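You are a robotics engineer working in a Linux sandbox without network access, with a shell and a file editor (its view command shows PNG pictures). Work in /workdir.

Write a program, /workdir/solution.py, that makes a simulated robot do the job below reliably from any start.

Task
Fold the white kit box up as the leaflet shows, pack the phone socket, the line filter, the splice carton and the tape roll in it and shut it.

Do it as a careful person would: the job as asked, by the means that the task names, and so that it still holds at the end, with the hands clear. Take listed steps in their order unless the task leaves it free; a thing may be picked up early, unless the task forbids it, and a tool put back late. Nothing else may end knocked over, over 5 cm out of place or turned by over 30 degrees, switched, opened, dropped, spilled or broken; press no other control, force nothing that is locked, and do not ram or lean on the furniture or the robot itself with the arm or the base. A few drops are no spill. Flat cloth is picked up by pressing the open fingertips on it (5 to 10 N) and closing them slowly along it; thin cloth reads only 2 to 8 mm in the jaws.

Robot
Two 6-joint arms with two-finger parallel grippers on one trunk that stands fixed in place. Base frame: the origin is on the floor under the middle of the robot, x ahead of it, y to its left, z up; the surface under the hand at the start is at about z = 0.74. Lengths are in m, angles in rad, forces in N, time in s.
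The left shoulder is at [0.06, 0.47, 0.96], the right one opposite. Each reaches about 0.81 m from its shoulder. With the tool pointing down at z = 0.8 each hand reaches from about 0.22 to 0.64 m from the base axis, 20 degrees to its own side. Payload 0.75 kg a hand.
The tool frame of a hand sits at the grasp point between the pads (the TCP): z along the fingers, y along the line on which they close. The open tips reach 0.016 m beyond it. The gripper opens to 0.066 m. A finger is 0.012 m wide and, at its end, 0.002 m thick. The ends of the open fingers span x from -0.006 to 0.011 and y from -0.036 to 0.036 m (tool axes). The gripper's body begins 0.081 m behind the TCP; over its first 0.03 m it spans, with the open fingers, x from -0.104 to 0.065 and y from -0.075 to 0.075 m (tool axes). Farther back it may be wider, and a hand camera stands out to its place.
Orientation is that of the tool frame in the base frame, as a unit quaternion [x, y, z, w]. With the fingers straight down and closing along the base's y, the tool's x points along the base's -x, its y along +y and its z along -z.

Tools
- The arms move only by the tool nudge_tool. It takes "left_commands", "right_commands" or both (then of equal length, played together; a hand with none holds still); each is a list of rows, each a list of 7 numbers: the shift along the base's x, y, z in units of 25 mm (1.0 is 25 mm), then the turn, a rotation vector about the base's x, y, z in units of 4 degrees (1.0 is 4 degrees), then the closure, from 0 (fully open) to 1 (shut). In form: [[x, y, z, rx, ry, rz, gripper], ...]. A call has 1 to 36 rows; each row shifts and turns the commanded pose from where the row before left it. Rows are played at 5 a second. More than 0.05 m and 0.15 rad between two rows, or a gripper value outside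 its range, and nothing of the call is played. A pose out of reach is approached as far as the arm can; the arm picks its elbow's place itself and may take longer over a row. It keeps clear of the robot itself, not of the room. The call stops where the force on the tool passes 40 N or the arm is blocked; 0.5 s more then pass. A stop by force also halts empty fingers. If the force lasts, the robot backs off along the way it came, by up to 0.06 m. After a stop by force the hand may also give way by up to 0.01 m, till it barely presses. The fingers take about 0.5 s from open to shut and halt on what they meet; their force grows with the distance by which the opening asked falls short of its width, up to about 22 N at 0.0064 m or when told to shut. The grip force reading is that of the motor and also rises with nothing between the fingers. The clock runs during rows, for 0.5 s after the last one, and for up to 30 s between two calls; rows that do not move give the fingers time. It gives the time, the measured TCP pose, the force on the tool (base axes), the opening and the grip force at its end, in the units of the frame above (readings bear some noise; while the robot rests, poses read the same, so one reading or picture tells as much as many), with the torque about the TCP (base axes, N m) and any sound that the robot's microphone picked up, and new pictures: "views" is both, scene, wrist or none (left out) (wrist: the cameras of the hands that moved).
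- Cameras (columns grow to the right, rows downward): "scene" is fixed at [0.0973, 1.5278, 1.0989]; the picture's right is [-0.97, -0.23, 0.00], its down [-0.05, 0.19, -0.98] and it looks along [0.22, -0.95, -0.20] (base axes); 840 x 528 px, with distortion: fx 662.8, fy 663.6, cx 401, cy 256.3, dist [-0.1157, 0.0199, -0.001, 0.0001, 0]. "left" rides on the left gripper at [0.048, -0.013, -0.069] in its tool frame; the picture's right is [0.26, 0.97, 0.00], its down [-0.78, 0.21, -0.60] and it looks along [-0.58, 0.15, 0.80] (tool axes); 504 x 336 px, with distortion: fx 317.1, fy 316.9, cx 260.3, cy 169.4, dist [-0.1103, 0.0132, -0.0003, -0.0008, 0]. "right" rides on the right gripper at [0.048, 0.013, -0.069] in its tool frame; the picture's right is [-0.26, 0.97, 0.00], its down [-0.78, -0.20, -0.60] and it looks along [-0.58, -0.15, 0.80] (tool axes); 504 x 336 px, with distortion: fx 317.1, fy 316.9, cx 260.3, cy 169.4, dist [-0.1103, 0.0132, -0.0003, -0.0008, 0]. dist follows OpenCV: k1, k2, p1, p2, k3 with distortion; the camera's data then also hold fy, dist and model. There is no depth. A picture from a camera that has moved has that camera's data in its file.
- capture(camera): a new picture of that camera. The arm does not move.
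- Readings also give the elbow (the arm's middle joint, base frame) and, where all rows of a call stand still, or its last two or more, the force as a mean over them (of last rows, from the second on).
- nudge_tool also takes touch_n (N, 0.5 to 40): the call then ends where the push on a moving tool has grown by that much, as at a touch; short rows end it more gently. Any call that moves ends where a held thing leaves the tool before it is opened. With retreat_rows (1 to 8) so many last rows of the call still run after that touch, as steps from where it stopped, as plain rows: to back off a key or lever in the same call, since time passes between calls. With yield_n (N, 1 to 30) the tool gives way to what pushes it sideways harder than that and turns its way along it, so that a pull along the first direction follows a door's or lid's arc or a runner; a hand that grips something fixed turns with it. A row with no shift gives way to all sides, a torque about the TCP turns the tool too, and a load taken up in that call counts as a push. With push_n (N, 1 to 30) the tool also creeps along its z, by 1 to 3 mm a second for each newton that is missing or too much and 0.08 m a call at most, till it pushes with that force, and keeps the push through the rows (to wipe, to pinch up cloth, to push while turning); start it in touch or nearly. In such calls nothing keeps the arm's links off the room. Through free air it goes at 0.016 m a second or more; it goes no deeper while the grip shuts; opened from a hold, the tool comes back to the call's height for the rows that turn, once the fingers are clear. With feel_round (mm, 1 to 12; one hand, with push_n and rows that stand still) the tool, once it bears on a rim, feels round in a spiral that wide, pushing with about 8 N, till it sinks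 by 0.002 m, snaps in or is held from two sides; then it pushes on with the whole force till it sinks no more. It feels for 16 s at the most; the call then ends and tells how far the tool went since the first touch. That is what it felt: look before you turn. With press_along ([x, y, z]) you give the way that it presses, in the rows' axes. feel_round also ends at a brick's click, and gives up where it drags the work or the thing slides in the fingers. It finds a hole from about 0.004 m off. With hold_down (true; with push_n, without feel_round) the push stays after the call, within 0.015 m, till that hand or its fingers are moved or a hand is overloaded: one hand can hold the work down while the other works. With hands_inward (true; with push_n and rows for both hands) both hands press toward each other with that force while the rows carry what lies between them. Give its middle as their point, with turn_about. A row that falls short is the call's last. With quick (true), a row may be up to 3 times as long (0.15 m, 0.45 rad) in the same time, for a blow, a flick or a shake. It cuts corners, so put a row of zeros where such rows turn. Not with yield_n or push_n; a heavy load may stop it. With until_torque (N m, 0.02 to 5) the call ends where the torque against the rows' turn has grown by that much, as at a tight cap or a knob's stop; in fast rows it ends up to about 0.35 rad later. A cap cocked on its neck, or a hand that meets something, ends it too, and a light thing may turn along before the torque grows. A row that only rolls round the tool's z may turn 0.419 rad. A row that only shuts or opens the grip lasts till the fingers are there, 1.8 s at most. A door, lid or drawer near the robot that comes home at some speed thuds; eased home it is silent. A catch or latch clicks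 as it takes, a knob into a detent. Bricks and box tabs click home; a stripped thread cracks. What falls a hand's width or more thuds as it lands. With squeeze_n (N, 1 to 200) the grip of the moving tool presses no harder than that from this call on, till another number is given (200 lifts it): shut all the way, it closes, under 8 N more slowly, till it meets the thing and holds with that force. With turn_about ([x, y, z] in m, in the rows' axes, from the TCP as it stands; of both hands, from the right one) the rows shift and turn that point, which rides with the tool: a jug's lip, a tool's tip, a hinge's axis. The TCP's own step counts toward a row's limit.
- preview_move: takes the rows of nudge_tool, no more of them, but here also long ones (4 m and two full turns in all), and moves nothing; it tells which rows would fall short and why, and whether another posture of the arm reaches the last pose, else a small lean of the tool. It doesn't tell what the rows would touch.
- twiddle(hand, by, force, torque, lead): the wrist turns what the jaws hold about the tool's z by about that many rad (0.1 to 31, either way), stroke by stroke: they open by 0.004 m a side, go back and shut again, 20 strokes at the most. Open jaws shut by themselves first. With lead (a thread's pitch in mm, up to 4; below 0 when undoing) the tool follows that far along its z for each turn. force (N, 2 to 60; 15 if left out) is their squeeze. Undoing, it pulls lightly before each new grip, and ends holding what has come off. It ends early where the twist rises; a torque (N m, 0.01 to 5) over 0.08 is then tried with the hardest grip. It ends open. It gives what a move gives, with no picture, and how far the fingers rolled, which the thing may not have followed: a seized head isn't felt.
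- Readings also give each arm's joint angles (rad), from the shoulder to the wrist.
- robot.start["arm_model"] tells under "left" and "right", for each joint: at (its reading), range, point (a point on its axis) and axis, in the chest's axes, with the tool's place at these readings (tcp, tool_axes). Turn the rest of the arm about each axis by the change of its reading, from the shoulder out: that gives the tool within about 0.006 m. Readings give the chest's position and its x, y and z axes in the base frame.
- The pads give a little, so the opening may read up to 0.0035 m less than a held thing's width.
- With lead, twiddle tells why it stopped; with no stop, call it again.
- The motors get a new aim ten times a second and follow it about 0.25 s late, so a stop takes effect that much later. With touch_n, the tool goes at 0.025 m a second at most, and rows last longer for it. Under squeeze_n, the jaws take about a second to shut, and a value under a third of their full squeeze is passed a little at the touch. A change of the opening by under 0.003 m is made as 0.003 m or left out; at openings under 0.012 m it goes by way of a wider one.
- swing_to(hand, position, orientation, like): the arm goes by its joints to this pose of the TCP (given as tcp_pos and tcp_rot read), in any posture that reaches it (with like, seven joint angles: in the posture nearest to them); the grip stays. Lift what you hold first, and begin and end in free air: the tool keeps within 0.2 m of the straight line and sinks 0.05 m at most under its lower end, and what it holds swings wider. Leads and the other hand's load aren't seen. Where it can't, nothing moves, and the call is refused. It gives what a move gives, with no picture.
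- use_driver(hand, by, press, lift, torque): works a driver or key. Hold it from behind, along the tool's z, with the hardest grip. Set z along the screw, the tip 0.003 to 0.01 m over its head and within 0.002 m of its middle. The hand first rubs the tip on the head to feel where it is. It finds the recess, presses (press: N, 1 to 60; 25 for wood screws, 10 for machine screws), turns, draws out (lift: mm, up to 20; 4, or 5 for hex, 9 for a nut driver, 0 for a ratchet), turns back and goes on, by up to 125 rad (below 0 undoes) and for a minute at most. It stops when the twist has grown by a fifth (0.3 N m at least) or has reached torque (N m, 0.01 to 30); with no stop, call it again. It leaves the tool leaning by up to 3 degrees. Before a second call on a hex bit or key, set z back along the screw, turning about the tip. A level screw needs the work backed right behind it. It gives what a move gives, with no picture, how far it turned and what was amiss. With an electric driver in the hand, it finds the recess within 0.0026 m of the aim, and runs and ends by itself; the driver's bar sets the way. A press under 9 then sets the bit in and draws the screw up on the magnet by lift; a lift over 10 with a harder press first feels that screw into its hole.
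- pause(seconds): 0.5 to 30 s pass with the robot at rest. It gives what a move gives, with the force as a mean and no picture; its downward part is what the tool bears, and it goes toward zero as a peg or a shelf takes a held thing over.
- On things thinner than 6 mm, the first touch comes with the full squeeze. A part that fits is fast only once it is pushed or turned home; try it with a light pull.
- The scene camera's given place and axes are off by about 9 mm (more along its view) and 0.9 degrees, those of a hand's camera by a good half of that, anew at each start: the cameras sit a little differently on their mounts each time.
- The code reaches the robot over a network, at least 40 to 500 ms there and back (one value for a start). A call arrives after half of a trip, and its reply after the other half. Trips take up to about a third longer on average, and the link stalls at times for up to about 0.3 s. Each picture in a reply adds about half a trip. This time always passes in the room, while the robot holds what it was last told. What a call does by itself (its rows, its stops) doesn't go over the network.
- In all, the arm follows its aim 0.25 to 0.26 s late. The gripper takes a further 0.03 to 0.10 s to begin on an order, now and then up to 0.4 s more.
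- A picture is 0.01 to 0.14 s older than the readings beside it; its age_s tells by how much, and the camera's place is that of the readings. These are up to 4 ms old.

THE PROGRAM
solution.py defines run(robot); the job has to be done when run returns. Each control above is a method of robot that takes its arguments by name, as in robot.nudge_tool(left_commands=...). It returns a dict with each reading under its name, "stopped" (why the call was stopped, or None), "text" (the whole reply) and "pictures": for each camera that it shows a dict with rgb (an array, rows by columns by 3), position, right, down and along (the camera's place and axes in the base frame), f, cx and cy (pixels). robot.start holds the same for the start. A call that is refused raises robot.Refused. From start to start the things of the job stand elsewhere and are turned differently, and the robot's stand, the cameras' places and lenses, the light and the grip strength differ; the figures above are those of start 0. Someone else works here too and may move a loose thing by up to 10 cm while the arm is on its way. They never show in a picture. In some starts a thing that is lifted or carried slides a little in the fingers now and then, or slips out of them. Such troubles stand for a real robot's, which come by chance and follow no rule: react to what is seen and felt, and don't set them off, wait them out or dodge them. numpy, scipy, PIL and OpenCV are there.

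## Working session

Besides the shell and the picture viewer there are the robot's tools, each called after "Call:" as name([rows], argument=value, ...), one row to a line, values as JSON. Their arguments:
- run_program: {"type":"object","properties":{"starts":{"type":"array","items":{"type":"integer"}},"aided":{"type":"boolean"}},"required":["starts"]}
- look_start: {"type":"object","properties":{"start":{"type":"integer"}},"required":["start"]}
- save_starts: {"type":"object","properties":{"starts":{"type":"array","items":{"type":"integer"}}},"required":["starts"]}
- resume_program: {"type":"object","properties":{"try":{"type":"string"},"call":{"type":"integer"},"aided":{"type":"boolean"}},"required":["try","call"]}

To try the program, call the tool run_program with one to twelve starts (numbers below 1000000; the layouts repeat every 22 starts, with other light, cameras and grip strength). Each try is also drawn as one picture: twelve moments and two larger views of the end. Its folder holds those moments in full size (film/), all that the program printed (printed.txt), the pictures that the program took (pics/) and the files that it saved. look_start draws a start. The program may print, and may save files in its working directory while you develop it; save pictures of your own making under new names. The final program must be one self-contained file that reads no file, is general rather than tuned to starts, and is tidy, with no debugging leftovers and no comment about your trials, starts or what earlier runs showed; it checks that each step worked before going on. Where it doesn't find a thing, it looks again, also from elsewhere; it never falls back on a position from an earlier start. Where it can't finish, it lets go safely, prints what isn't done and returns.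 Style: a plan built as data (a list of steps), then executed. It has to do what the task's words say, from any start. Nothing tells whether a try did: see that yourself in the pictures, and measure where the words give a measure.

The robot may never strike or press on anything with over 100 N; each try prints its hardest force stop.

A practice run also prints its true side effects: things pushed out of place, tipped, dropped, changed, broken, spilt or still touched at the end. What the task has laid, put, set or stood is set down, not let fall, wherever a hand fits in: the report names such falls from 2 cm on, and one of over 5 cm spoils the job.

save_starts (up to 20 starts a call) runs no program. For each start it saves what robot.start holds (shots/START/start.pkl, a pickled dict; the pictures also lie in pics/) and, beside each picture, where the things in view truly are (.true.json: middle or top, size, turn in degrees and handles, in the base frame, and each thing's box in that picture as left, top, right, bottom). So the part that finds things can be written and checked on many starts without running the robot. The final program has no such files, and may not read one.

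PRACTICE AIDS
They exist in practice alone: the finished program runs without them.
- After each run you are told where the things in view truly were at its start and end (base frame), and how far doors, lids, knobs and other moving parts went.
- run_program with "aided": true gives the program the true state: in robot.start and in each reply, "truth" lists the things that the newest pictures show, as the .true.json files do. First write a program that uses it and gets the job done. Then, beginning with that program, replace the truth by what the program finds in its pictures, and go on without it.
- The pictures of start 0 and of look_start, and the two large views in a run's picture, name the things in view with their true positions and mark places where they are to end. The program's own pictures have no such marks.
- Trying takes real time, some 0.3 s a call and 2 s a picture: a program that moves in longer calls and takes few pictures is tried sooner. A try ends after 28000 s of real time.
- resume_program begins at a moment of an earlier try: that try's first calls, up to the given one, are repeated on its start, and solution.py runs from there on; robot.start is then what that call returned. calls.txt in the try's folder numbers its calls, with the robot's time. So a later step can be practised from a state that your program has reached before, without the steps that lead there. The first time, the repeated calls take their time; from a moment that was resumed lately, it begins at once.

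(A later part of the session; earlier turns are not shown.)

```bash
cd /workdir; echo ------; cat dev/base.py; echo ------; cat dev/bot.py
```

```text
------
import pickle, time
import numpy as np
from scipy.spatial.transform import Rotation as Rot

def pose(p, R):
    T=np.eye(4); T[:3,:3]=R; T[:3,3]=p; return T
def rotv(v): return Rot.from_rotvec(v).as_matrix()
def logr(R): return Rot.from_matrix(R).as_rotvec()
def unit(v):
    v=np.asarray(v,float); return v/np.linalg.norm(v)
DOWN=np.diag([-1.,1,-1])
def Rz(d): return rotv([0,0,np.radians(d)])
def Rx(d): return rotv([np.radians(d),0,0])
def Ry(d): return rotv([0,np.radians(d),0])

class Log:
    def __init__(s,robot):
        s.r=robot; s.log=[('start',{},robot.start)]; s.start=robot.start; s.Refused=robot.Refused
    def __getattr__(s,n):
        f=getattr(s.r,n)
        def g(**k):
            t=time.time(); r=f(**k); r['wall']=time.time()-t; s.log.append((n,k,r)); return r
        return g
    def save(s): pickle.dump(s.log,open('log.pkl','wb'))

class Bot:
    def __init__(s,robot):
        s.r=robot; s.last=robot.start
        s.cmd={h:s.meas(h) for h in('left','right')}
        s.grip={h:1-s.last[h+'_opening']/0.066 for h in('left','right')}
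    def meas(s,h): return pose(s.last[h+'_tcp_pos'],Rot.from_quat(s.last[h+'_tcp_rot']).as_matrix())
    def rows(s,h,path):
        rows=[]; T=s.cmd[h]
        for U,g in path:
            rows.append(list((U[:3,3]-T[:3,3])/0.025)+list(np.degrees(logr(U[:3,:3]@T[:3,:3].T))/4)+[float(np.clip(g,0,1))]); T=U
        return rows
    def line(s,A,B,g0,g1,n):
        w=logr(B[:3,:3]@A[:3,:3].T)
        return [(pose(A[:3,3]+(B[:3,3]-A[:3,3])*k/n,rotv(w*k/n)@A[:3,:3]),g0+(g1-g0)*k/n) for k in range(1,n+1)]
    def play(s,paths,**kw):
        n=max(len(p) for p in paths.values())
        paths={h:p+[p[-1]]*(n-len(p)) for h,p in paths.items()}
        for i in range(0,n,36):
            a={h+'_commands':s.rows(h,p[i:i+36]) for h,p in paths.items()}
            k=dict(kw)
            if i+36<n: k.pop('views',None)
            s.last=s.r.nudge_tool(**a,**k)
            for h,p in paths.items(): s.cmd[h],s.grip[h]=p[i:i+36][-1]
            if s.last['stopped']:
                print('STOPPED',s.last['stopped'])
                for h in paths: s.cmd[h]=s.meas(h)
                break
        return s.last
    def go(s,h,T,g=None,step=0.03,n=None,**kw):
        g=s.grip[h] if g is None else g
        A=s.cmd[h]
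        n=n or int(max(1,np.ceil(np.linalg.norm(T[:3,3]-A[:3,3])/step),np.ceil(np.linalg.norm(logr(T[:3,:3]@A[:3,:3].T))/0.12)))
        return s.play({h:s.line(A,T,s.grip[h],g,n)},**kw)
    def show(s,h,tag=''):
        M=s.meas(h); C=s.cmd[h]
        print(tag,h,'t',s.last['time_s'],'pos',np.round(M[:3,3]*1000,1),'m-c',np.round((M[:3,3]-C[:3,3])*1000,1),'rot',np.round(np.degrees(logr(M[:3,:3]@C[:3,:3].T)),1),'F',s.last[h+'_force'],'op',s.last[h+'_opening'])
    def angles(s,r=None):
        r=r or s.last
        t=r.get('truth') or []
        if isinstance(t,dict): t=t['things']
        return {x['name'][14:]:x['now'] for x in t if 'now' in x}

def run(robot):
    L=Log(robot)
    try: main(L)
    finally: L.save()

SIDE={'left':1,'right':-1}
UP=np.array([0.05955,0,0.3]); FORE=0.3; HAND=0.2
LIM=np.array([[-3.05,3.05],[-1.815,1.2217],[0.035,3.106],[-3.05,3.05],[-1.83,2.199],[-3.05,3.05]])
def ry(a): c,s=np.cos(a),np.sin(a); return np.array([[c,0,s],[0,1,0],[-s,0,c]])
def rz(a): c,s=np.cos(a),np.sin(a); return np.array([[c,-s,0],[s,c,0],[0,0,1]])
def frames(h,q):
    s=SIDE[h]; p0=np.array([0.06,0.47*s,0.96])
    R0=rz(-s*q[0]); R1=R0@ry(q[1]); p2=p0+R1@UP; R2=R1@ry(q[2]); p4=p2+R2[:,2]*FORE
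    R3=R2@rz(-s*q[3]); R4=R3@ry(q[4]); R5=R4@rz(-s*q[5])
    pts=np.array([p0,p0,p2,p4,p4,p4]); ax=np.array([[0,0,-s],R0[:,1],R1[:,1],-s*R2[:,2],R3[:,1],-s*R4[:,2]])
    return pose(p4+R5[:,2]*HAND,R5),pts,ax
def fk(h,q): return frames(h,q)[0]
def ik(h,T,near=None):
    s=SIDE[h]; w=T[:3,3]-T[:3,2]*HAND-np.array([0.06,0.47*s,0.96])
    q0=-s*np.arctan2(w[1],w[0]); r=np.hypot(w[0],w[1]); d=np.linalg.norm(w); L=np.linalg.norm(UP); b=np.arctan2(UP[0],UP[2])
    c=(d*d-L*L-FORE*FORE)/(2*L*FORE)
    if abs(c)>1: return None
    e=np.arccos(c); q1=np.arctan2(r,w[2])-np.arctan2(FORE*np.sin(e),L+FORE*np.cos(e))-b; q2=e+b
    M=(rz(-s*q0)@ry(q1+q2)).T@T[:3,:3]
    q4=np.arccos(np.clip(M[2,2],-1,1)); a=np.arctan2(M[1,2],M[0,2]); g=np.arctan2(M[2,1],-M[2,0])
    c=[np.array([q0,q1,q2,-s*a,q4,-s*g]),np.array([q0,q1,q2,-s*(a+np.pi),-q4,-s*(g+np.pi)])]
    if near is None:
        return c[0]
    for q in c:
        for j in(3,5): q[j]+=2*np.pi*np.round((near[j]-q[j])/(2*np.pi))
    return min(c,key=lambda q:np.abs(q-near).sum())
def joints(r,h): return np.delete(np.array(r[h+'_joint angles'],float),2)
def gravity(h,q):
    # torque-like lever arms (m) of the link masses about each joint
    T,pts,ax=frames(h,q)
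    c=[(pts[1]+pts[2])/2*1,pts[2]*0.5+pts[3]*0.5,pts[3]+T[:3,:3]@[0.01,0,0.09]]
    m=[0.9,0.7,0.9]; first=[1,2,5]
    t=np.zeros(6)
    for ci,mi,f in zip(c,m,first):
        for j in range(f+1): t[j]+=np.cross(ci-pts[j],[0,0,-9.81*mi])@ax[j]
    return t
------
def dT(x): return pose(x[:3],rotv(x[3:6]))
inv=np.linalg.inv
SAG=np.array([0,2.45,3.9,8,8,0])*1e-3
FRIC=np.array([3.5,13,9.5,2.5,2.5,4.5])*1e-3
COMP=np.array([3,3.8,4.4,13,27,50])*1e-3
TIP=np.array([3.2,0,15.3])
TAB=0.74
OUT=open('out.txt','w')
def say(*a): print(*a,file=OUT,flush=True)
def r1(v,n=1): return np.round(np.asarray(v,float),n).tolist()
class Unreach(Exception): pass
class Arm:
    def __init__(s,h,r,cal):
        s.h=h; s.setcal(cal); s.read(r); s.des=s.q.copy(); s.dir=np.zeros(6); s.bias=np.zeros(6); s.cmd=fk(h,s.q-s.lag(s.q)); s.w=r[h+'_opening']*1000; s.force=np.zeros(3)
    def setcal(s,P):
        P=np.array(P); s.off=P[0]; s.eye=dT(P[1]); s.base=dT(P[2]); s.tool=dT(P[3])
    def read(s,r):
        h=s.h; M=pose(r[h+'_tcp_pos'],Rot.from_quat(r[h+'_tcp_rot']).as_matrix()); j=joints(r,h); q=ik(h,M,j)
        s.q=q if q is not None and np.abs(q-j).max()<0.01 else j; s.open=r[h+'_opening']*1000; s.F=np.array(r[h+'_force'])
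    def true(s,q=None): return s.base@fk(s.h,(s.q if q is None else q)+s.off)@s.tool
    def solve(s,T,near):
        q=ik(s.h,inv(s.base)@T@inv(s.tool),near+s.off)
        if q is None: raise Unreach(f'{s.h} too far {r1(T[:3,3]*1000)}')
        q=q-s.off
        if (q<LIM[:,0]+.03).any() or (q>LIM[:,1]-.03).any() or q[2]<0.3: raise Unreach(f'{s.h} limit {r1(T[:3,3]*1000)} {r1(q,2)}')
        return q
    def lag(s,q): return SAG*gravity(s.h,q)-FRIC*s.dir
    def row(s,q,w,F):
        s.dir=np.clip(s.dir+(q-s.des)/0.003,-1,1); s.des=q; s.w=w; s.force=F
        T,pts,ax=frames(s.h,q); tau=np.cross(ax,T[:3,3]+T[:3,2]*0.015-pts)@F
        C=fk(s.h,q-s.lag(q)+s.bias+COMP*tau); A=s.cmd; s.cmd=C
        return list((C[:3,3]-A[:3,3])/0.025)+list(np.degrees(logr(C[:3,:3]@A[:3,:3].T))/4)+[float(np.clip(1-w/66,0,1))]
class Rig:
    def __init__(s,robot,cal):
        s.r=robot; s.last=robot.start; s.a={h:Arm(h,s.last,cal[h]) for h in SIDE}; s.B=np.eye(4)
    def note(s,r):
        s.last=r
        for a in s.a.values(): a.read(r)
        return r
    def swing(s,h,T,near=None):
        a=s.a[h]; q=a.solve(T,a.q if near is None else near); C=fk(h,q)
        s.note(s.r.swing_to(hand=h,position=list(C[:3,3]),orientation=list(Rot.from_matrix(C[:3,:3]).as_quat()),like=list(np.insert(q,2,0))))
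        a.cmd=C; a.des=a.q.copy(); a.dir[:]=0; a.bias[:]=0
    def P(s,p,R,at=TIP):
        "pose with tool point at (mm, tool) on p (mm, box frame, z from table), R in box axes"
        return s.B@pose((np.asarray(p,float)-R@at)/1000,R)
    def where(s,h,at=TIP):
        T=inv(s.B)@s.a[h].true(); return T[:3,3]*1000+T[:3,:3]@at
    def path(s,h,way,step=20,turn=0.1):
        "way: list of (T, opening or None, force or None, rows or None)"
        a=s.a[h]; q=a.des; w=a.w; F=a.force; out=[]
        for item in way:
            T,w1,F1,n=(list(item)+[None]*3)[:4] if isinstance(item,tuple) else (item,None,None,None)
            A=a.true(q); T=A if T is None else T; w1=w if w1 is None else w1; F1=F if F1 is None else s.B[:3,:3]@np.asarray(F1,float)
            v=logr(T[:3,:3]@A[:3,:3].T); pa=A[:3,3]+A[:3,:3]@TIP/1000; pb=T[:3,3]+T[:3,:3]@TIP/1000
            n=n or int(max(1,np.ceil(np.linalg.norm(pb-pa)*1000/step),np.ceil(np.linalg.norm(v)/turn)))
            for k in range(1,n+1):
                t=k/n; R=rotv(v*t)@A[:3,:3]; q=a.solve(pose(pa+(pb-pa)*t-R@TIP/1000,R),q); out.append((q,w+(w1-w)*t,F+(F1-F)*t))
            w,F=w1,F1
        return out
    def jpath(s,h,T,w=None,step=0.07,near=None):
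        a=s.a[h]; q=a.solve(T,a.des if near is None else near); d=q-a.des; n=int(np.abs(d*[1,1,1,.7,.7,.6]).max()/step)+1; w=a.w if w is None else w
        while True:
            Ts=[fk(h,a.des+d*k/n) for k in range(n+1)]
            if max(np.linalg.norm(logr(A[:3,:3]@B[:3,:3].T)) for A,B in zip(Ts,Ts[1:]))<0.115 and max(np.linalg.norm(A[:3,3]-B[:3,3]) for A,B in zip(Ts,Ts[1:]))<0.03: break
            n+=1
        return [(a.des+d*k/n,a.w+(w-a.w)*k/n,np.zeros(3)) for k in range(1,n+1)]
    def play(s,paths,**kw):
        n=max(len(p) for p in paths.values()); paths={h:p+[p[-1]]*(n-len(p)) for h,p in paths.items()}
        for i in range(0,n,36):
            a={h+'_commands':[s.a[h].row(*x) for x in p[i:i+36]] for h,p in paths.items()}; k=dict(kw)
            if any(np.linalg.norm(r[:3])>1.95 or np.linalg.norm(r[3:6])>2.1 for v in a.values() for r in v): k['quick']=True
            if i+36<n: k.pop('views',None)
            s.note(s.r.nudge_tool(**a,**k))
            x=[l for l in s.last['text'].split('\n') if not l.startswith(('left_','right_','time','chest','left joints','right joints'))]
            if x: say('   !',x)
            if s.last['stopped'] or 'out of reach' in s.last['text']: raise Unreach(str(x))
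        return s.last
    def go(s,h,*way,step=20,turn=0.1,**kw): return s.play({h:s.path(h,way,step,turn)},**kw)
    def both(s,left,right,step=20,turn=0.1,**kw): return s.play({'left':s.path('left',left,step,turn),'right':s.path('right',right,step,turn)},**kw)
    def jgo(s,h,T,w=None,near=None,**kw): return s.play({h:s.jpath(h,T,w,near=near)},**kw)
    def settle(s,h,tol=0.8,tries=3):
        a=s.a[h]
        for _ in range(tries):
            goal=a.des.copy(); A=a.true(); G=a.true(goal)
            if np.linalg.norm((A-G)@np.r_[TIP/1000,1])*1000<tol: break
            e=goal-a.q; big=np.abs(e)>0.0012; same=big&(np.sign(e)*a.dir>0.9)
            a.bias+=np.where(same,e*0.9,0); a.dir=np.where(big,np.sign(e),a.dir)
            s.play({h:[(goal,a.w,a.force)]*2})
    def truth(s):
        return {t['name'].replace('white kit box ','').replace('white kit box','box'):t for t in s.last.get('truth',[])}
    def rebox(s):
        th=s.truth(); b=th['box']; yaw=b['yaw']
        for n in('front wall','back wall'):
            if n in th and n!='x':
                d=np.array(th[n]['pivot'])-b['centre']; y=np.degrees(np.arctan2(d[1],d[0]))+(90 if n=='front wall' else -90); yaw=yaw+np.clip((y-yaw+180)%360-180,-.5,.5)*0.5
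        s.B=pose([*b['centre'][:2],TAB],Rz(yaw))
    def show(s,tag='',*hs):
        th=s.truth(); AB={'left side':'LS','right side':'RS','left front ear':'LFE','right front ear':'RFE','left back ear':'LBE','right back ear':'RBE','front wall':'FW','wall top':'WT','inner wall':'IW','back wall':'BW','lid':'LID','left lid wing':'LW','right lid wing':'RW','lid flap':'FL'}
        t=f"{tag} t{s.last['time_s']:.0f}"
        for h in hs:
            a=s.a[h]; E=s.B[:3,:3].T@((a.true()-a.true(a.des))@np.r_[TIP/1000,1])[:3]*1000
            t+=f" {h[0]}{r1(s.where(h))} e{r1(E)} w{a.open:.1f} F{np.round(s.B[:3,:3].T@a.F).astype(int).tolist()} g{s.last[h+'_gripper_force']}"
        if 'box' in th:
            d=inv(s.B)@np.r_[th['box']['centre'],1]*1000; t+=f" | box {d[0]:.0f},{d[1]:.0f},{d[2]:.0f} yaw{th['box']['yaw']-np.degrees(logr(s.B[:3,:3])[2]):.0f} tilt{th['box']['tilt']}"
        t+=' '+' '.join(f"{v}{th[k]['now']:.0f}" for k,v in AB.items() if k in th and abs(th[k]['now'])>0.9)
        say(t)
    def pic(s,*cams):
        for c in cams: s.note(s.r.capture(camera=c)) if False else s.r.capture(camera=c)
def orient(z,y):
    z=unit(z); y=np.asarray(y,float); y=unit(y-z*(y@z)); return np.array([np.cross(y,z),y,z]).T
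UPV=np.array([0,0,1.]); EX=np.array([1.,0,0]); EY=np.array([0,1.,0])
def tilt(d,th,sg=1):
    d=unit(d); c,s=np.cos(np.radians(th)),np.sin(np.radians(th))
    return orient(-c*UPV+s*d,sg*(c*d+s*UPV))
def low(w,sg=1): return TIP+[0,-sg*w/2,0]
def sind(a): return np.sin(np.radians(a))
def cosd(a): return np.cos(np.radians(a))
```

```bash
cd /workdir; cat dev/cal.py; echo ------; cat dev/lib.py; echo ------; cat dev/e9.py; echo -----; cat b.sh last.sh; ls; ls runs
```

```text
CAL={20: {'left': [[-0.02371, 0.0017, 0.00175, 0.0799, 0.00571, 0.03718], [-0.00597, -0.00106, 0.00028, 0.00503, -0.01142, -0.00841], [0.00548, -0.00397, 0.0021, -0.00728, -0.00245, 0.00202], [0.00023, 0.00013, 0.00114, 0.00024, -0.0006, -1e-05]], 'right': [[0.0069, 0.01666, -0.00064, -0.04583, 0.00366, 0.04915], [-0.00212, -0.00314, 0.00706, 0.0013, 0.00574, 0.00024], [0.01186, 0.00659, -0.0017, 0.00616, -0.01507, 0.00712], [-0.00029, -7e-05, 0.00022, -0.00025, -0.00026, 1e-05]]}, 14: {'left': [[-0.01276, 0.00639, 0.00022, 0.04744, -0.03592, -0.05958], [-0.00408, 0.00311, 0.00292, -0.00377, 0.00051, 0.00151], [-0.0029, -0.00308, 0.00267, -0.00411, -0.00163, 0.00426], [4e-05, 7e-05, 0.00077, 0.00078, -0.00034, 1e-05]], 'right': [[-0.00923, 0.0143, 0.00608, 0.02535, -0.01753, 0.02254], [-0.00803, -0.00091, 0.00633, 0.00016, -0.00312, -0.00444], [0.01154, 0.00391, 0.00061, 0.00643, -0.01507, 0.00237], [-1e-05, -0.00017, 0.00066, -0.00048, -0.00023, 1e-05]]}}
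------
CAN=pose([0.385,0.30,TAB],np.eye(3))
R0=Rz(-90)@DOWN
def fresh(g):
    th=g.truth()
    if 'box' not in th: g.pic('scene'); g.note(g.r.pause(seconds=0.5))
    g.rebox()
def ang(g,n):
    if n not in g.truth(): g.pic('scene'); g.note(g.r.pause(seconds=0.5))
    return g.truth()[n]['now']
def drag(g,goal,h='left',at=(0,30,0),N=9):
    at=np.array(at,float)
    for i in range(4):
        fresh(g); D=inv(g.B)@goal; e=D[:3,3]*1000; yaw=np.degrees(logr(D[:3,:3])[2])
        if np.linalg.norm(e)<6 and abs(yaw)<1.5: break
        g.go(h,(g.P(at+UPV*70,R0),66),g.P(at+UPV*8,R0),squeeze_n=200)
        p=e+D[:3,:3]@at; f=unit(p-at)*N*.4
        g.go(h,(g.P(at,R0),66,None,2),(None,None,[0,0,-N],2),(None,None,f+[0,0,-N],1),g.P(p,D[:3,:3]@R0),(None,None,None,2),(None,None,[0,0,0],2),g.P(p+UPV*70,D[:3,:3]@R0),step=12,turn=.05); g.show('drag',h)
def gap(d,L,th,ph):
    "opening at which the outer finger holds a panel of length L at angle th"
    if th-ph<=90: return d*cosd(ph)+L*cosd(th-ph)+0.8*sind(th-ph)
    return (d*sind(th)+1.6)/sind(th-ph)
def stroke(g,h,name,H,o,L,sg,top=35,goal=168,N=15,S=6,lean=0):
    a=g.a[h]; fresh(g); r=ang(g,name); H=np.array(H,float)
    ph0=-2 if r<8 else 2
    d=min(66-L*cosd(r)-(2.5 if r<25 else 3+L*sind(r)*.04),L-3)
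    def Q(ph,w,up=0,out=0): return g.P(H-o*(d-out)+UPV*(up+.3),tilt(o,ph,sg),low(w,sg))
    def sh(t): g.show(f'  {t} d{-(g.where(h,low(a.open,sg))-H)@o:.1f}',h)
    say(name,'rest',r,'d',round(d,1))
    out=0 if r<25 else 5
    g.go(h,(Q(ph0,66,max(25,L*sind(r)+14),out),66),Q(ph0,66,6,out),Q(ph0,66,5),squeeze_n=200)
    if r<25: g.settle(h)
    g.go(h,(Q(ph0,66),66,None,2),(None,None,[0,0,-N],2)); sh('down')
    if r<25:
        g.go(h,(Q(ph0,64),55,None,2),(None,None,None,1),squeeze_n=S); sh('close'); w=a.open
        way=[]
        for ph in np.linspace(ph0,45,9)[1:]:
            th=ph+np.degrees(np.arcsin(np.clip((L*sind(r)+d*sind(ph))/L,0,1))); way.append((Q(ph,gap(d,L,th,ph)),35,None,1))
        g.go(h,*way); sh('rolled')
        g.go(h,(Q(45,66),66,None,2),(None,None,[0,0,0],1),Q(20,66,25),Q(0,66,L+15,5),squeeze_n=200)
    else:
        th1=goal
        while -L*cosd(th1)>d+(L*sind(th1)-.8)*np.tan(np.radians(top))-1: th1-=1
        way=[]; n=int((th1-r)/9)+1
        for k in range(n+1):
            th=r+(th1-r)*k/n; ph=np.clip(th-55,ph0,top); w=gap(d,L,th,ph); way.append((Q(ph,w),w,None,1))
        g.go(h,*way,(None,None,None,1),squeeze_n=12); sh(f'over {th1} w{w:.1f}')
        back=[(Q(top*.6,62),62,None,5),(None,None,[0,0,0],1),(Q(5,66,8,8),66),Q(0,66,L+15,8)]
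        g.go(h,*back,squeeze_n=200)
    sh('up')
def fold(g,h,name,H,o,L,sg,want=85,**k):
    for i in range(7):
        if ang(g,name)>want: break
        stroke(g,h,name,H,o,L,sg,**k)
------
def first(g,h,name,H,o,L,sg,N=12,S=4,pull=2,n=8,gapmm=3,dmax=16):
    a=g.a[h]; fresh(g); r=ang(g,name); H=np.array(H,float); ph0=-2; d=min(66-L-gapmm,dmax); w0=d+L+gapmm
    def Q(ph,w,up=0,out=0): return g.P(H-o*(d-out)+UPV*(up+.3),tilt(o,ph,sg),low(w,sg))
    g.go(h,(Q(ph0,w0,50),w0),Q(ph0,w0,6),squeeze_n=200); g.settle(h)
    g.go(h,(Q(ph0,w0),w0,None,2),(None,None,[0,0,-N],2)); z=g.where(h,low(-a.open,sg))[2]
    F=-o*N*.5*(pull>0)+[0,0,-N]
    g.go(h,(Q(ph0,w0-gapmm),w0-12,None,2),(None,None,F,1),squeeze_n=S); w=a.open; gf=g.last[h+'_gripper_force']
    way=[]
    for k,ph in enumerate([ph0]*(pull>0)+list(np.linspace(ph0,45,n+1)[1:])):
        th=ph+np.degrees(np.arcsin(np.clip((d*sind(ph))/L,0,1))); way.append((Q(ph,gap(d,L,th,ph),0,-pull*(k+1)),30,None,1))
    g.go(h,*way); w2=a.open; t2=ang(g,name); out=-pull*(k+1)
    g.go(h,(None,None,[0,0,0],1),(Q(45,66,4,out),66,None,2),Q(20,66,25,out),Q(0,66,60,out),squeeze_n=200)
    say(name,f'N{N} S{S} pull{pull} n{n} | zout {z:.1f} w {w:.1f}/{d+L} g{gf} | w2 {w2:.0f} ang {t2} rest {r} -> {ang(g,name)}')
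PAN={'right side':([91,10,0],EX,52,1),'right lid wing':([87.5,255,0],EX,45.1,1),'left side':([-91,10,0],-EX,52,-1),'left lid wing':([-87.5,255,0],-EX,45.1,-1),'lid flap':([0,328.7,0],EY,44.7,1)}
def main(robot):
    g=Rig(robot,CAL[14]); g.rebox(); h='left'
    if robot.start['time_s']<1:
        g.swing(h,g.P([0,30,90],R0))
        drag(g,pose([0.45,0.25,TAB],np.eye(3)))
        g.note(robot.pause(seconds=0.6))
    else: g.swing(h,g.P([0,30,90],R0))
    for n,p in PAN.items(): first(g,h,n,*p,**V)
V=dict(N=12,S=4,pull=2)
-----
cat dev/base.py dev/bot.py dev/cal.py dev/lib.py "$@" > solution.py; python3 -m py_compile solution.py
# usage: last.sh [cam] [cols] [scale] : print out.txt of newest run, montage of its pictures
d=$(ls -dt runs/* | head -1); echo $d; date +%T; cat $d/out.txt; tail -5 $d/printed.txt
python3 - <<P
from mont import *
import glob
f=sorted(x for x in glob.glob('$d/pics/*${1}.png') if '/000_' not in x)
if f: mont([cv2.resize(cv2.imread(x),(504,336)) for x in f],'v/a.png',${2:-4},${3:-0.8},[x.split('/')[-1] for x in f])
P
__pycache__
an1.py
an10.py
an11.py
an12.py
an13.py
an14.py
an2.py
an3.py
an4.py
an5.py
an6.py
an7.py
an8.py
an9.py
b.sh
cal.py
dev
fit1.pkl
fit_005_start14.pkl
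fit_005_start20.pkl
geo.py
last.sh
mont.py
pics
runs
shots
solution.py
start0
v
vis0.py
vis1.py
003_start4
004_start14
005_start14
005_start20
006_start14
007_start14
008_start14
009_start14
010_start14
011_start14
012_start14
013_start14
014_start14
015_start14
016_start14
017_start14
```

View /workdir/start0/pics/000_scene.png

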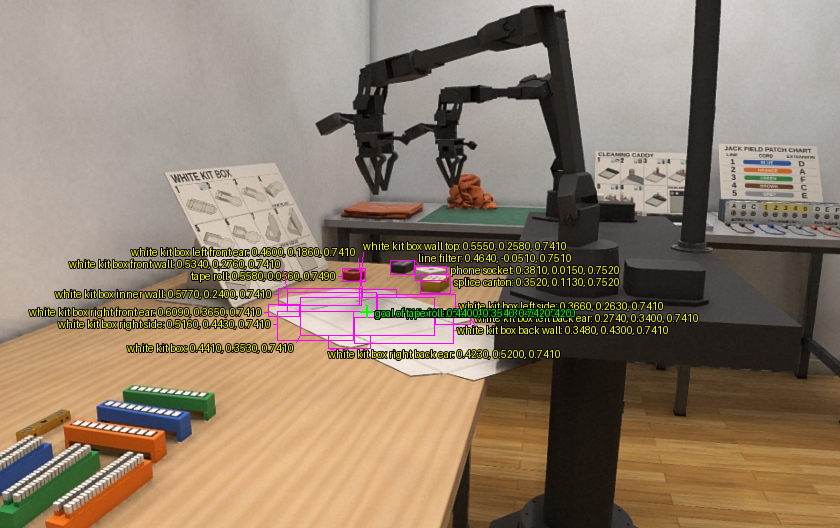

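```bash
cd /workdir; ls runs/017_start14 runs/017_start14/film; cat runs/017_start14/out.txt; cat runs/017_start14/calls.txt | cut -c1-150 | head -50; cat vis1.py; cat vis0.py
```

```text
runs/017_start14:
calls.txt
film
film.png
log.pkl
out.txt
pics
printed.txt
solution.py

runs/017_start14/film:
00_0s.png
01_10s.png
02_22s.png
03_28s.png
04_33s.png
05_40s.png
06_53s.png
07_61s.png
08_67s.png
09_72s.png
10_85s.png
11_86s.png
drag t10 l[49.8, 184.6, 70.7] e[1.1, 0.7, 0.7] w66.0 F[-1, 0, -5] g0.0 | box 40,125,1 yaw-0 tilt0 
drag t16 l[9.8, 57.5, 71.2] e[1.6, -0.9, 1.2] w66.0 F[1, -1, -5] g0.1 | box 6,19,1 yaw-0 tilt0 
drag t22 l[4.3, 39.8, 70.4] e[2.3, 0.8, 0.4] w66.0 F[-1, -1, -5] g0.0 | box 1,5,1 yaw-1 tilt0 
drag t28 l[2.4, 34.4, 71.2] e[1.3, 0.4, 1.2] w66.0 F[-1, 1, -4] g0.0 | box -2,3,1 yaw-0 tilt0 
right side N12 S4 pull2 n8 | zout -1.7 w 55.2/63 g2.2 | w2 31 ang 3.3 rest 0.3 -> 3.7
right lid wing N12 S4 pull2 n8 | zout -1.8 w 59.6/61.1 g3.0 | w2 31 ang 0.2 rest 0.2 -> 0.2
left side N12 S4 pull2 n8 | zout -1.3 w 62.6/63 g4.0 | w2 38 ang 7.8 rest 0.3 -> 7.9
   ! ['stopped in row 2 (left hand): the held thing left the tool; the commanded pose is now the measured one']
1 2.0 s swing_to
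2 3.6 s nudge_tool
3 10.1 s nudge_tool
4 11.8 s nudge_tool
5 16.0 s nudge_tool
6 17.8 s nudge_tool
7 22.0 s nudge_tool
8 23.6 s nudge_tool
9 27.5 s nudge_tool
10 28.7 s pause
11 31.1 s nudge_tool
12 32.0 s nudge_tool
13 33.1 s nudge_tool
14 34.1 s nudge_tool
15 35.5 s nudge_tool
16 37.1 s nudge_tool
17 39.5 s nudge_tool
18 42.5 s nudge_tool
19 46.3 s nudge_tool
20 47.2 s nudge_tool
21 48.7 s nudge_tool
22 50.4 s nudge_tool
23 52.9 s nudge_tool
24 56.1 s nudge_tool
25 60.7 s nudge_tool
26 61.7 s nudge_tool
27 62.6 s nudge_tool
28 63.6 s nudge_tool
29 65.0 s nudge_tool
30 66.8 s nudge_tool
31 69.1 s nudge_tool
32 72.1 s nudge_tool
33 75.9 s nudge_tool
34 77.0 s nudge_tool
35 77.9 s nudge_tool
36 78.9 s nudge_tool
37 80.3 s nudge_tool
38 81.8 s nudge_tool
39 84.6 s nudge_tool
40 86.1 s nudge_tool
exec(open('vis0.py').read())
from scipy.optimize import least_squares
from scipy import ndimage as ndi
HALF=np.array([[0,-202.1],[32.7,-202.1],[35,-204.1],[66.5,-204.1],[68.2,-202.1],[85.5,-202.1],[88.5,-150.8],[92.8,-152.5],[131.2,-152.5],[141.4,-132.6],[141.4,-92.1],[142.9,-90],[142.9,90.5],[141.5,92.1],[141.5,128.4],[131.5,148.4],[92.8,148.4],[89.5,151.2],[100.3,154.4],[113.2,166.8],[123.2,182.2],[132.6,200.5],[132.6,306.2],[88.4,323.8],[88,329],[83,330.5],[71.7,373.4],[0,373.4]],float)
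SLOT=np.array([32.5,68.5,-92.1,-89.1])
def outline(H): return np.r_[H,H[-2:0:-1]*[-1,1]]
def samples(H,S,ds=4):
    O=outline(H); out=[]
    n=len(O)
    for i in range(n):
        a,b=O[i],O[(i+1)%n]; L=np.linalg.norm(b-a)
        if L<7: continue
        d=(b-a)/L; m=max(1,int((L-4)/ds))
        for t in (2+(np.arange(m)+.5)*(L-4)/m): out.append([*(a+d*t),d[1],-d[0],0,i,t/L])
    for s in(1,-1):
        for x in np.arange(S[0]+3,S[1]-2,3): out.append([s*x,(S[2]+S[3])/2,0,1,1,-1,0])
    return np.array(out)
def fingermask(rgb):
    g=cv2.GaussianBlur(rgb,(0,0),1).max(2)
    return cv2.dilate((g<85).astype(np.uint8),np.ones((9,9),np.uint8))>0
def white(rgb):
    f=cv2.GaussianBlur(rgb,(0,0),1).astype(np.float32)+1
    return (f[...,2]/f[...,0]>0.78)&(f.min(2)>80)
def coarse(p,T,B):
    q=dict(p); w=white(p['rgb']); fm=fingermask(p['rgb'])
    q['rgb']=np.dstack([(w&~fm)*255,(~w&~fm)*255,w*0]).astype(np.uint8)
    best=None
    ext=(-260,260,-320,490)
    tm=np.zeros((180,330),np.uint8); cv2.fillPoly(tm,[np.round(((outline(HALF)+[180,240])/2)[:,::-1]*16).astype(np.int32)],1,shift=4)
    t=tm.astype(np.float32)*1.0; ring=cv2.dilate(tm,np.ones((15,15),np.uint8))-tm; t=t-ring
    for a in np.arange(-6,6.1,1.5):
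        B2=B@pose([0,0,0],Rz(a)); o=ortho(q,T,B2,0.5,ext).astype(np.float32)/255
        s=cv2.matchTemplate(o[...,2]-o[...,1],t.astype(np.float32),cv2.TM_CCORR)
        _,m,_,l=cv2.minMaxLoc(s)
        if best is None or m>best[0]: best=(m,B2@pose([(l[1]*2-80)/1000,(l[0]*2-80)/1000,0],np.eye(3)))
    return B@np.linalg.inv(best[1])@T
def measure(p,T,B,Sm,rng,z=0.0):
    X=np.c_[Sm[:,:2]/1000,np.full(len(Sm),z)]@B[:3,:3].T+B[:3,3]; N=np.c_[Sm[:,2:4],np.zeros(len(Sm))]@B[:3,:3].T
    u=proj(p,T,X); d=proj(p,T,X+np.cross([0,0,1],N)*1e-3)-u; nn=proj(p,T,X+N*1e-3)-u
    n=np.c_[d[:,1],-d[:,0]]; n/=np.linalg.norm(n,axis=1)[:,None]+1e-9; n*=np.sign((n*nn).sum(1))[:,None]
    ts=np.arange(-rng-2,rng+2.01,0.5); Q=u[:,None]+n[:,None]*ts[None,:,None]
    if 'blue' not in p: p['blue']=cv2.GaussianBlur(p['rgb'][...,2].astype(np.float32),(0,0),0.7); p['fm']=fingermask(p['rgb']).astype(np.float32)
    v=cv2.remap(p['blue'],Q[...,0].astype(np.float32),Q[...,1].astype(np.float32),cv2.INTER_LINEAR,borderMode=cv2.BORDER_REPLICATE)
    g=np.where(Sm[:,4:5]==0,v[:,:-4]-v[:,4:],0)[:,2:-2]+np.where(Sm[:,4:5]==1,(v[:,:-8]+v[:,8:])/2-v[:,4:-4],0)
    i=np.clip(g.argmax(1),1,g.shape[1]-2); r=np.arange(len(g)); a,b,c=g[r,i-1],g[r,i],g[r,i+1]
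    t=ts[4+i]+0.5*np.clip(0.5*(a-c)/(a-2*b+c-1e-6),-1,1)
    m=u+n*t[:,None]; h,w=p['blue'].shape
    ok=(b>np.where(Sm[:,4]==0,22,12))&(b>=a)&(b>=c)&(m[:,0]>3)&(m[:,0]<w-4)&(m[:,1]>3)&(m[:,1]<h-4)&((X-T[:3,3])@T[:3,2]>0.03)
    ok&=cv2.remap(p['fm'],m[:,:1].astype(np.float32),m[:,1:].astype(np.float32),cv2.INTER_LINEAR)[:,0]==0
    return X[ok],m[ok],n[ok],ok
def dT(x): return pose(x[:3],rotv(x[3:6]))
def fit(p,T,B,Sm,rngs=(14,10,6,4,3,2)):
    T0=T
    for rng in rngs:
        X,m,n,ok=measure(p,T,B,Sm,rng)
        f=lambda x:np.r_[((proj(p,T@dT(x),X)-m)*n).sum(1),x[:3]*20,x[3:]*5]
        s=least_squares(f,np.zeros(6),loss='cauchy',f_scale=rng/4,x_scale=[1e-3]*3+[3e-3]*3); T=T@dT(s.x)
    r=s.fun[:-6]; J=s.jac
    return T,r,np.sqrt(np.diag(np.linalg.inv(J.T@J)))*0.5
def draw(p,T,B,H=None):
    im=cv2.resize(p['rgb'][:,:,::-1],None,fx=2,fy=2,interpolation=cv2.INTER_CUBIC)
    Sm=samples(HALF if H is None else H,SLOT); X=np.c_[Sm[:,:2]/1000,np.zeros(len(Sm))]@B[:3,:3].T+B[:3,3]
    for u in proj(p,T,X):
        if abs(u).max()<2000: cv2.circle(im,(int(u[0]*2+1),int(u[1]*2+1)),1,(0,0,255),-1)
    return im
import json,glob
def truebox(i):
    th={}
    for f in glob.glob(f'shots/{i}/pics/*.true.json'):
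        for t in json.load(open(f))['things']: th[t['name'][14:] if t['name'].startswith('white') else t['name']]=t
    ref={'':(0,0),'back wall':(0,120.6),'front wall':(0,-120.6),'inner wall':(0,-176.9),'left back ear':(-116.6,120.1),'right back ear':(116.6,120.1),'left front ear':(-116.7,-121.5),'right front ear':(116.7,-121.5),'left side':(-117.1,0),'right side':(117.1,0),'lid':(0,237.7),'left lid wing':(-108.5,241.4),'wall top':(0,-149.1)}
    a=np.array([ref[k] for k in ref if k in th])/1000; b=np.array([th[k]['centre'][:2] for k in ref if k in th])
    A=(a-a.mean(0))@[1,1j]; Bc=(b-b.mean(0))@[1,1j]; y=np.degrees(np.angle((Bc*A.conj()).sum())); R=Rz(y)
    return pose([*(b.mean(0)-R[:2,:2]@a.mean(0)),0.741],R)
REF={'':(0,0),'back wall':(0,120.6),'front wall':(0,-120.6),'inner wall':(0,-176.9),'left back ear':(-116.6,120.1),'right back ear':(116.6,120.1),'left front ear':(-116.7,-121.5),'right front ear':(116.7,-121.5),'left side':(-117.1,0),'right side':(117.1,0),'lid':(0,237.7),'left lid wing':(-108.5,241.4),'right lid wing':(108.5,241.4),'wall top':(0,-149.1)}
def truthbox(things):
    th={t['name'][14:]:t for t in things if t['name'].startswith('white')}
    ks=[k for k in REF if k in th]
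    if len(ks)<3: return None
    a=np.array([REF[k] for k in ks])/1000; b=np.array([th[k]['centre'][:2] for k in ks])
    A=(a-a.mean(0))@[1,1j]; Bc=(b-b.mean(0))@[1,1j]; y=np.degrees(np.angle((Bc*A.conj()).sum())); R=Rz(y)
    return pose([*(b.mean(0)-R[:2,:2]@a.mean(0)),0.741],R)
def tcp(r,h): return pose(r[h+'_tcp_pos'],Rot.from_quat(r[h+'_tcp_rot']).as_matrix())
exec(open('dev/base.py').read())
import cv2
np.set_printoptions(precision=2,suppress=True,linewidth=200)
def camT(p):
    R=np.array([p['right'],p['down'],p['along']]).T
    U,_,V=np.linalg.svd(R); return pose(p['position'],U@V)
def proj(p,T,X):
    c=(X-T[:3,3])@T[:3,:3]; z=np.maximum(c[:,2],1e-3); x=c[:,0]/z; y=c[:,1]/z; k=p['dist']; r2=np.minimum(x*x+y*y,2.5)
    d=1+k[0]*r2+k[1]*r2*r2
    xd=x*d+2*k[2]*x*y+k[3]*(r2+2*x*x); yd=y*d+k[2]*(r2+2*y*y)+2*k[3]*x*y
    return np.c_[p['f']*xd+p['cx'],p['fy']*yd+p['cy']]
def ortho(p,T,B,s=2,ext=(-170,170,-230,400),z=0.0008):
    xs=np.arange(ext[0],ext[1],1/s); ys=np.arange(ext[2],ext[3],1/s)
    Y,X=np.meshgrid(ys,xs); P=np.c_[X.ravel()/1000,Y.ravel()/1000,np.full(X.size,z)]@B[:3,:3].T+B[:3,3]
    uv=proj(p,T,P).astype(np.float32)
    return cv2.remap(p['rgb'][:,:,::-1],uv[:,0].reshape(X.shape),uv[:,1].reshape(X.shape),cv2.INTER_CUBIC)
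```

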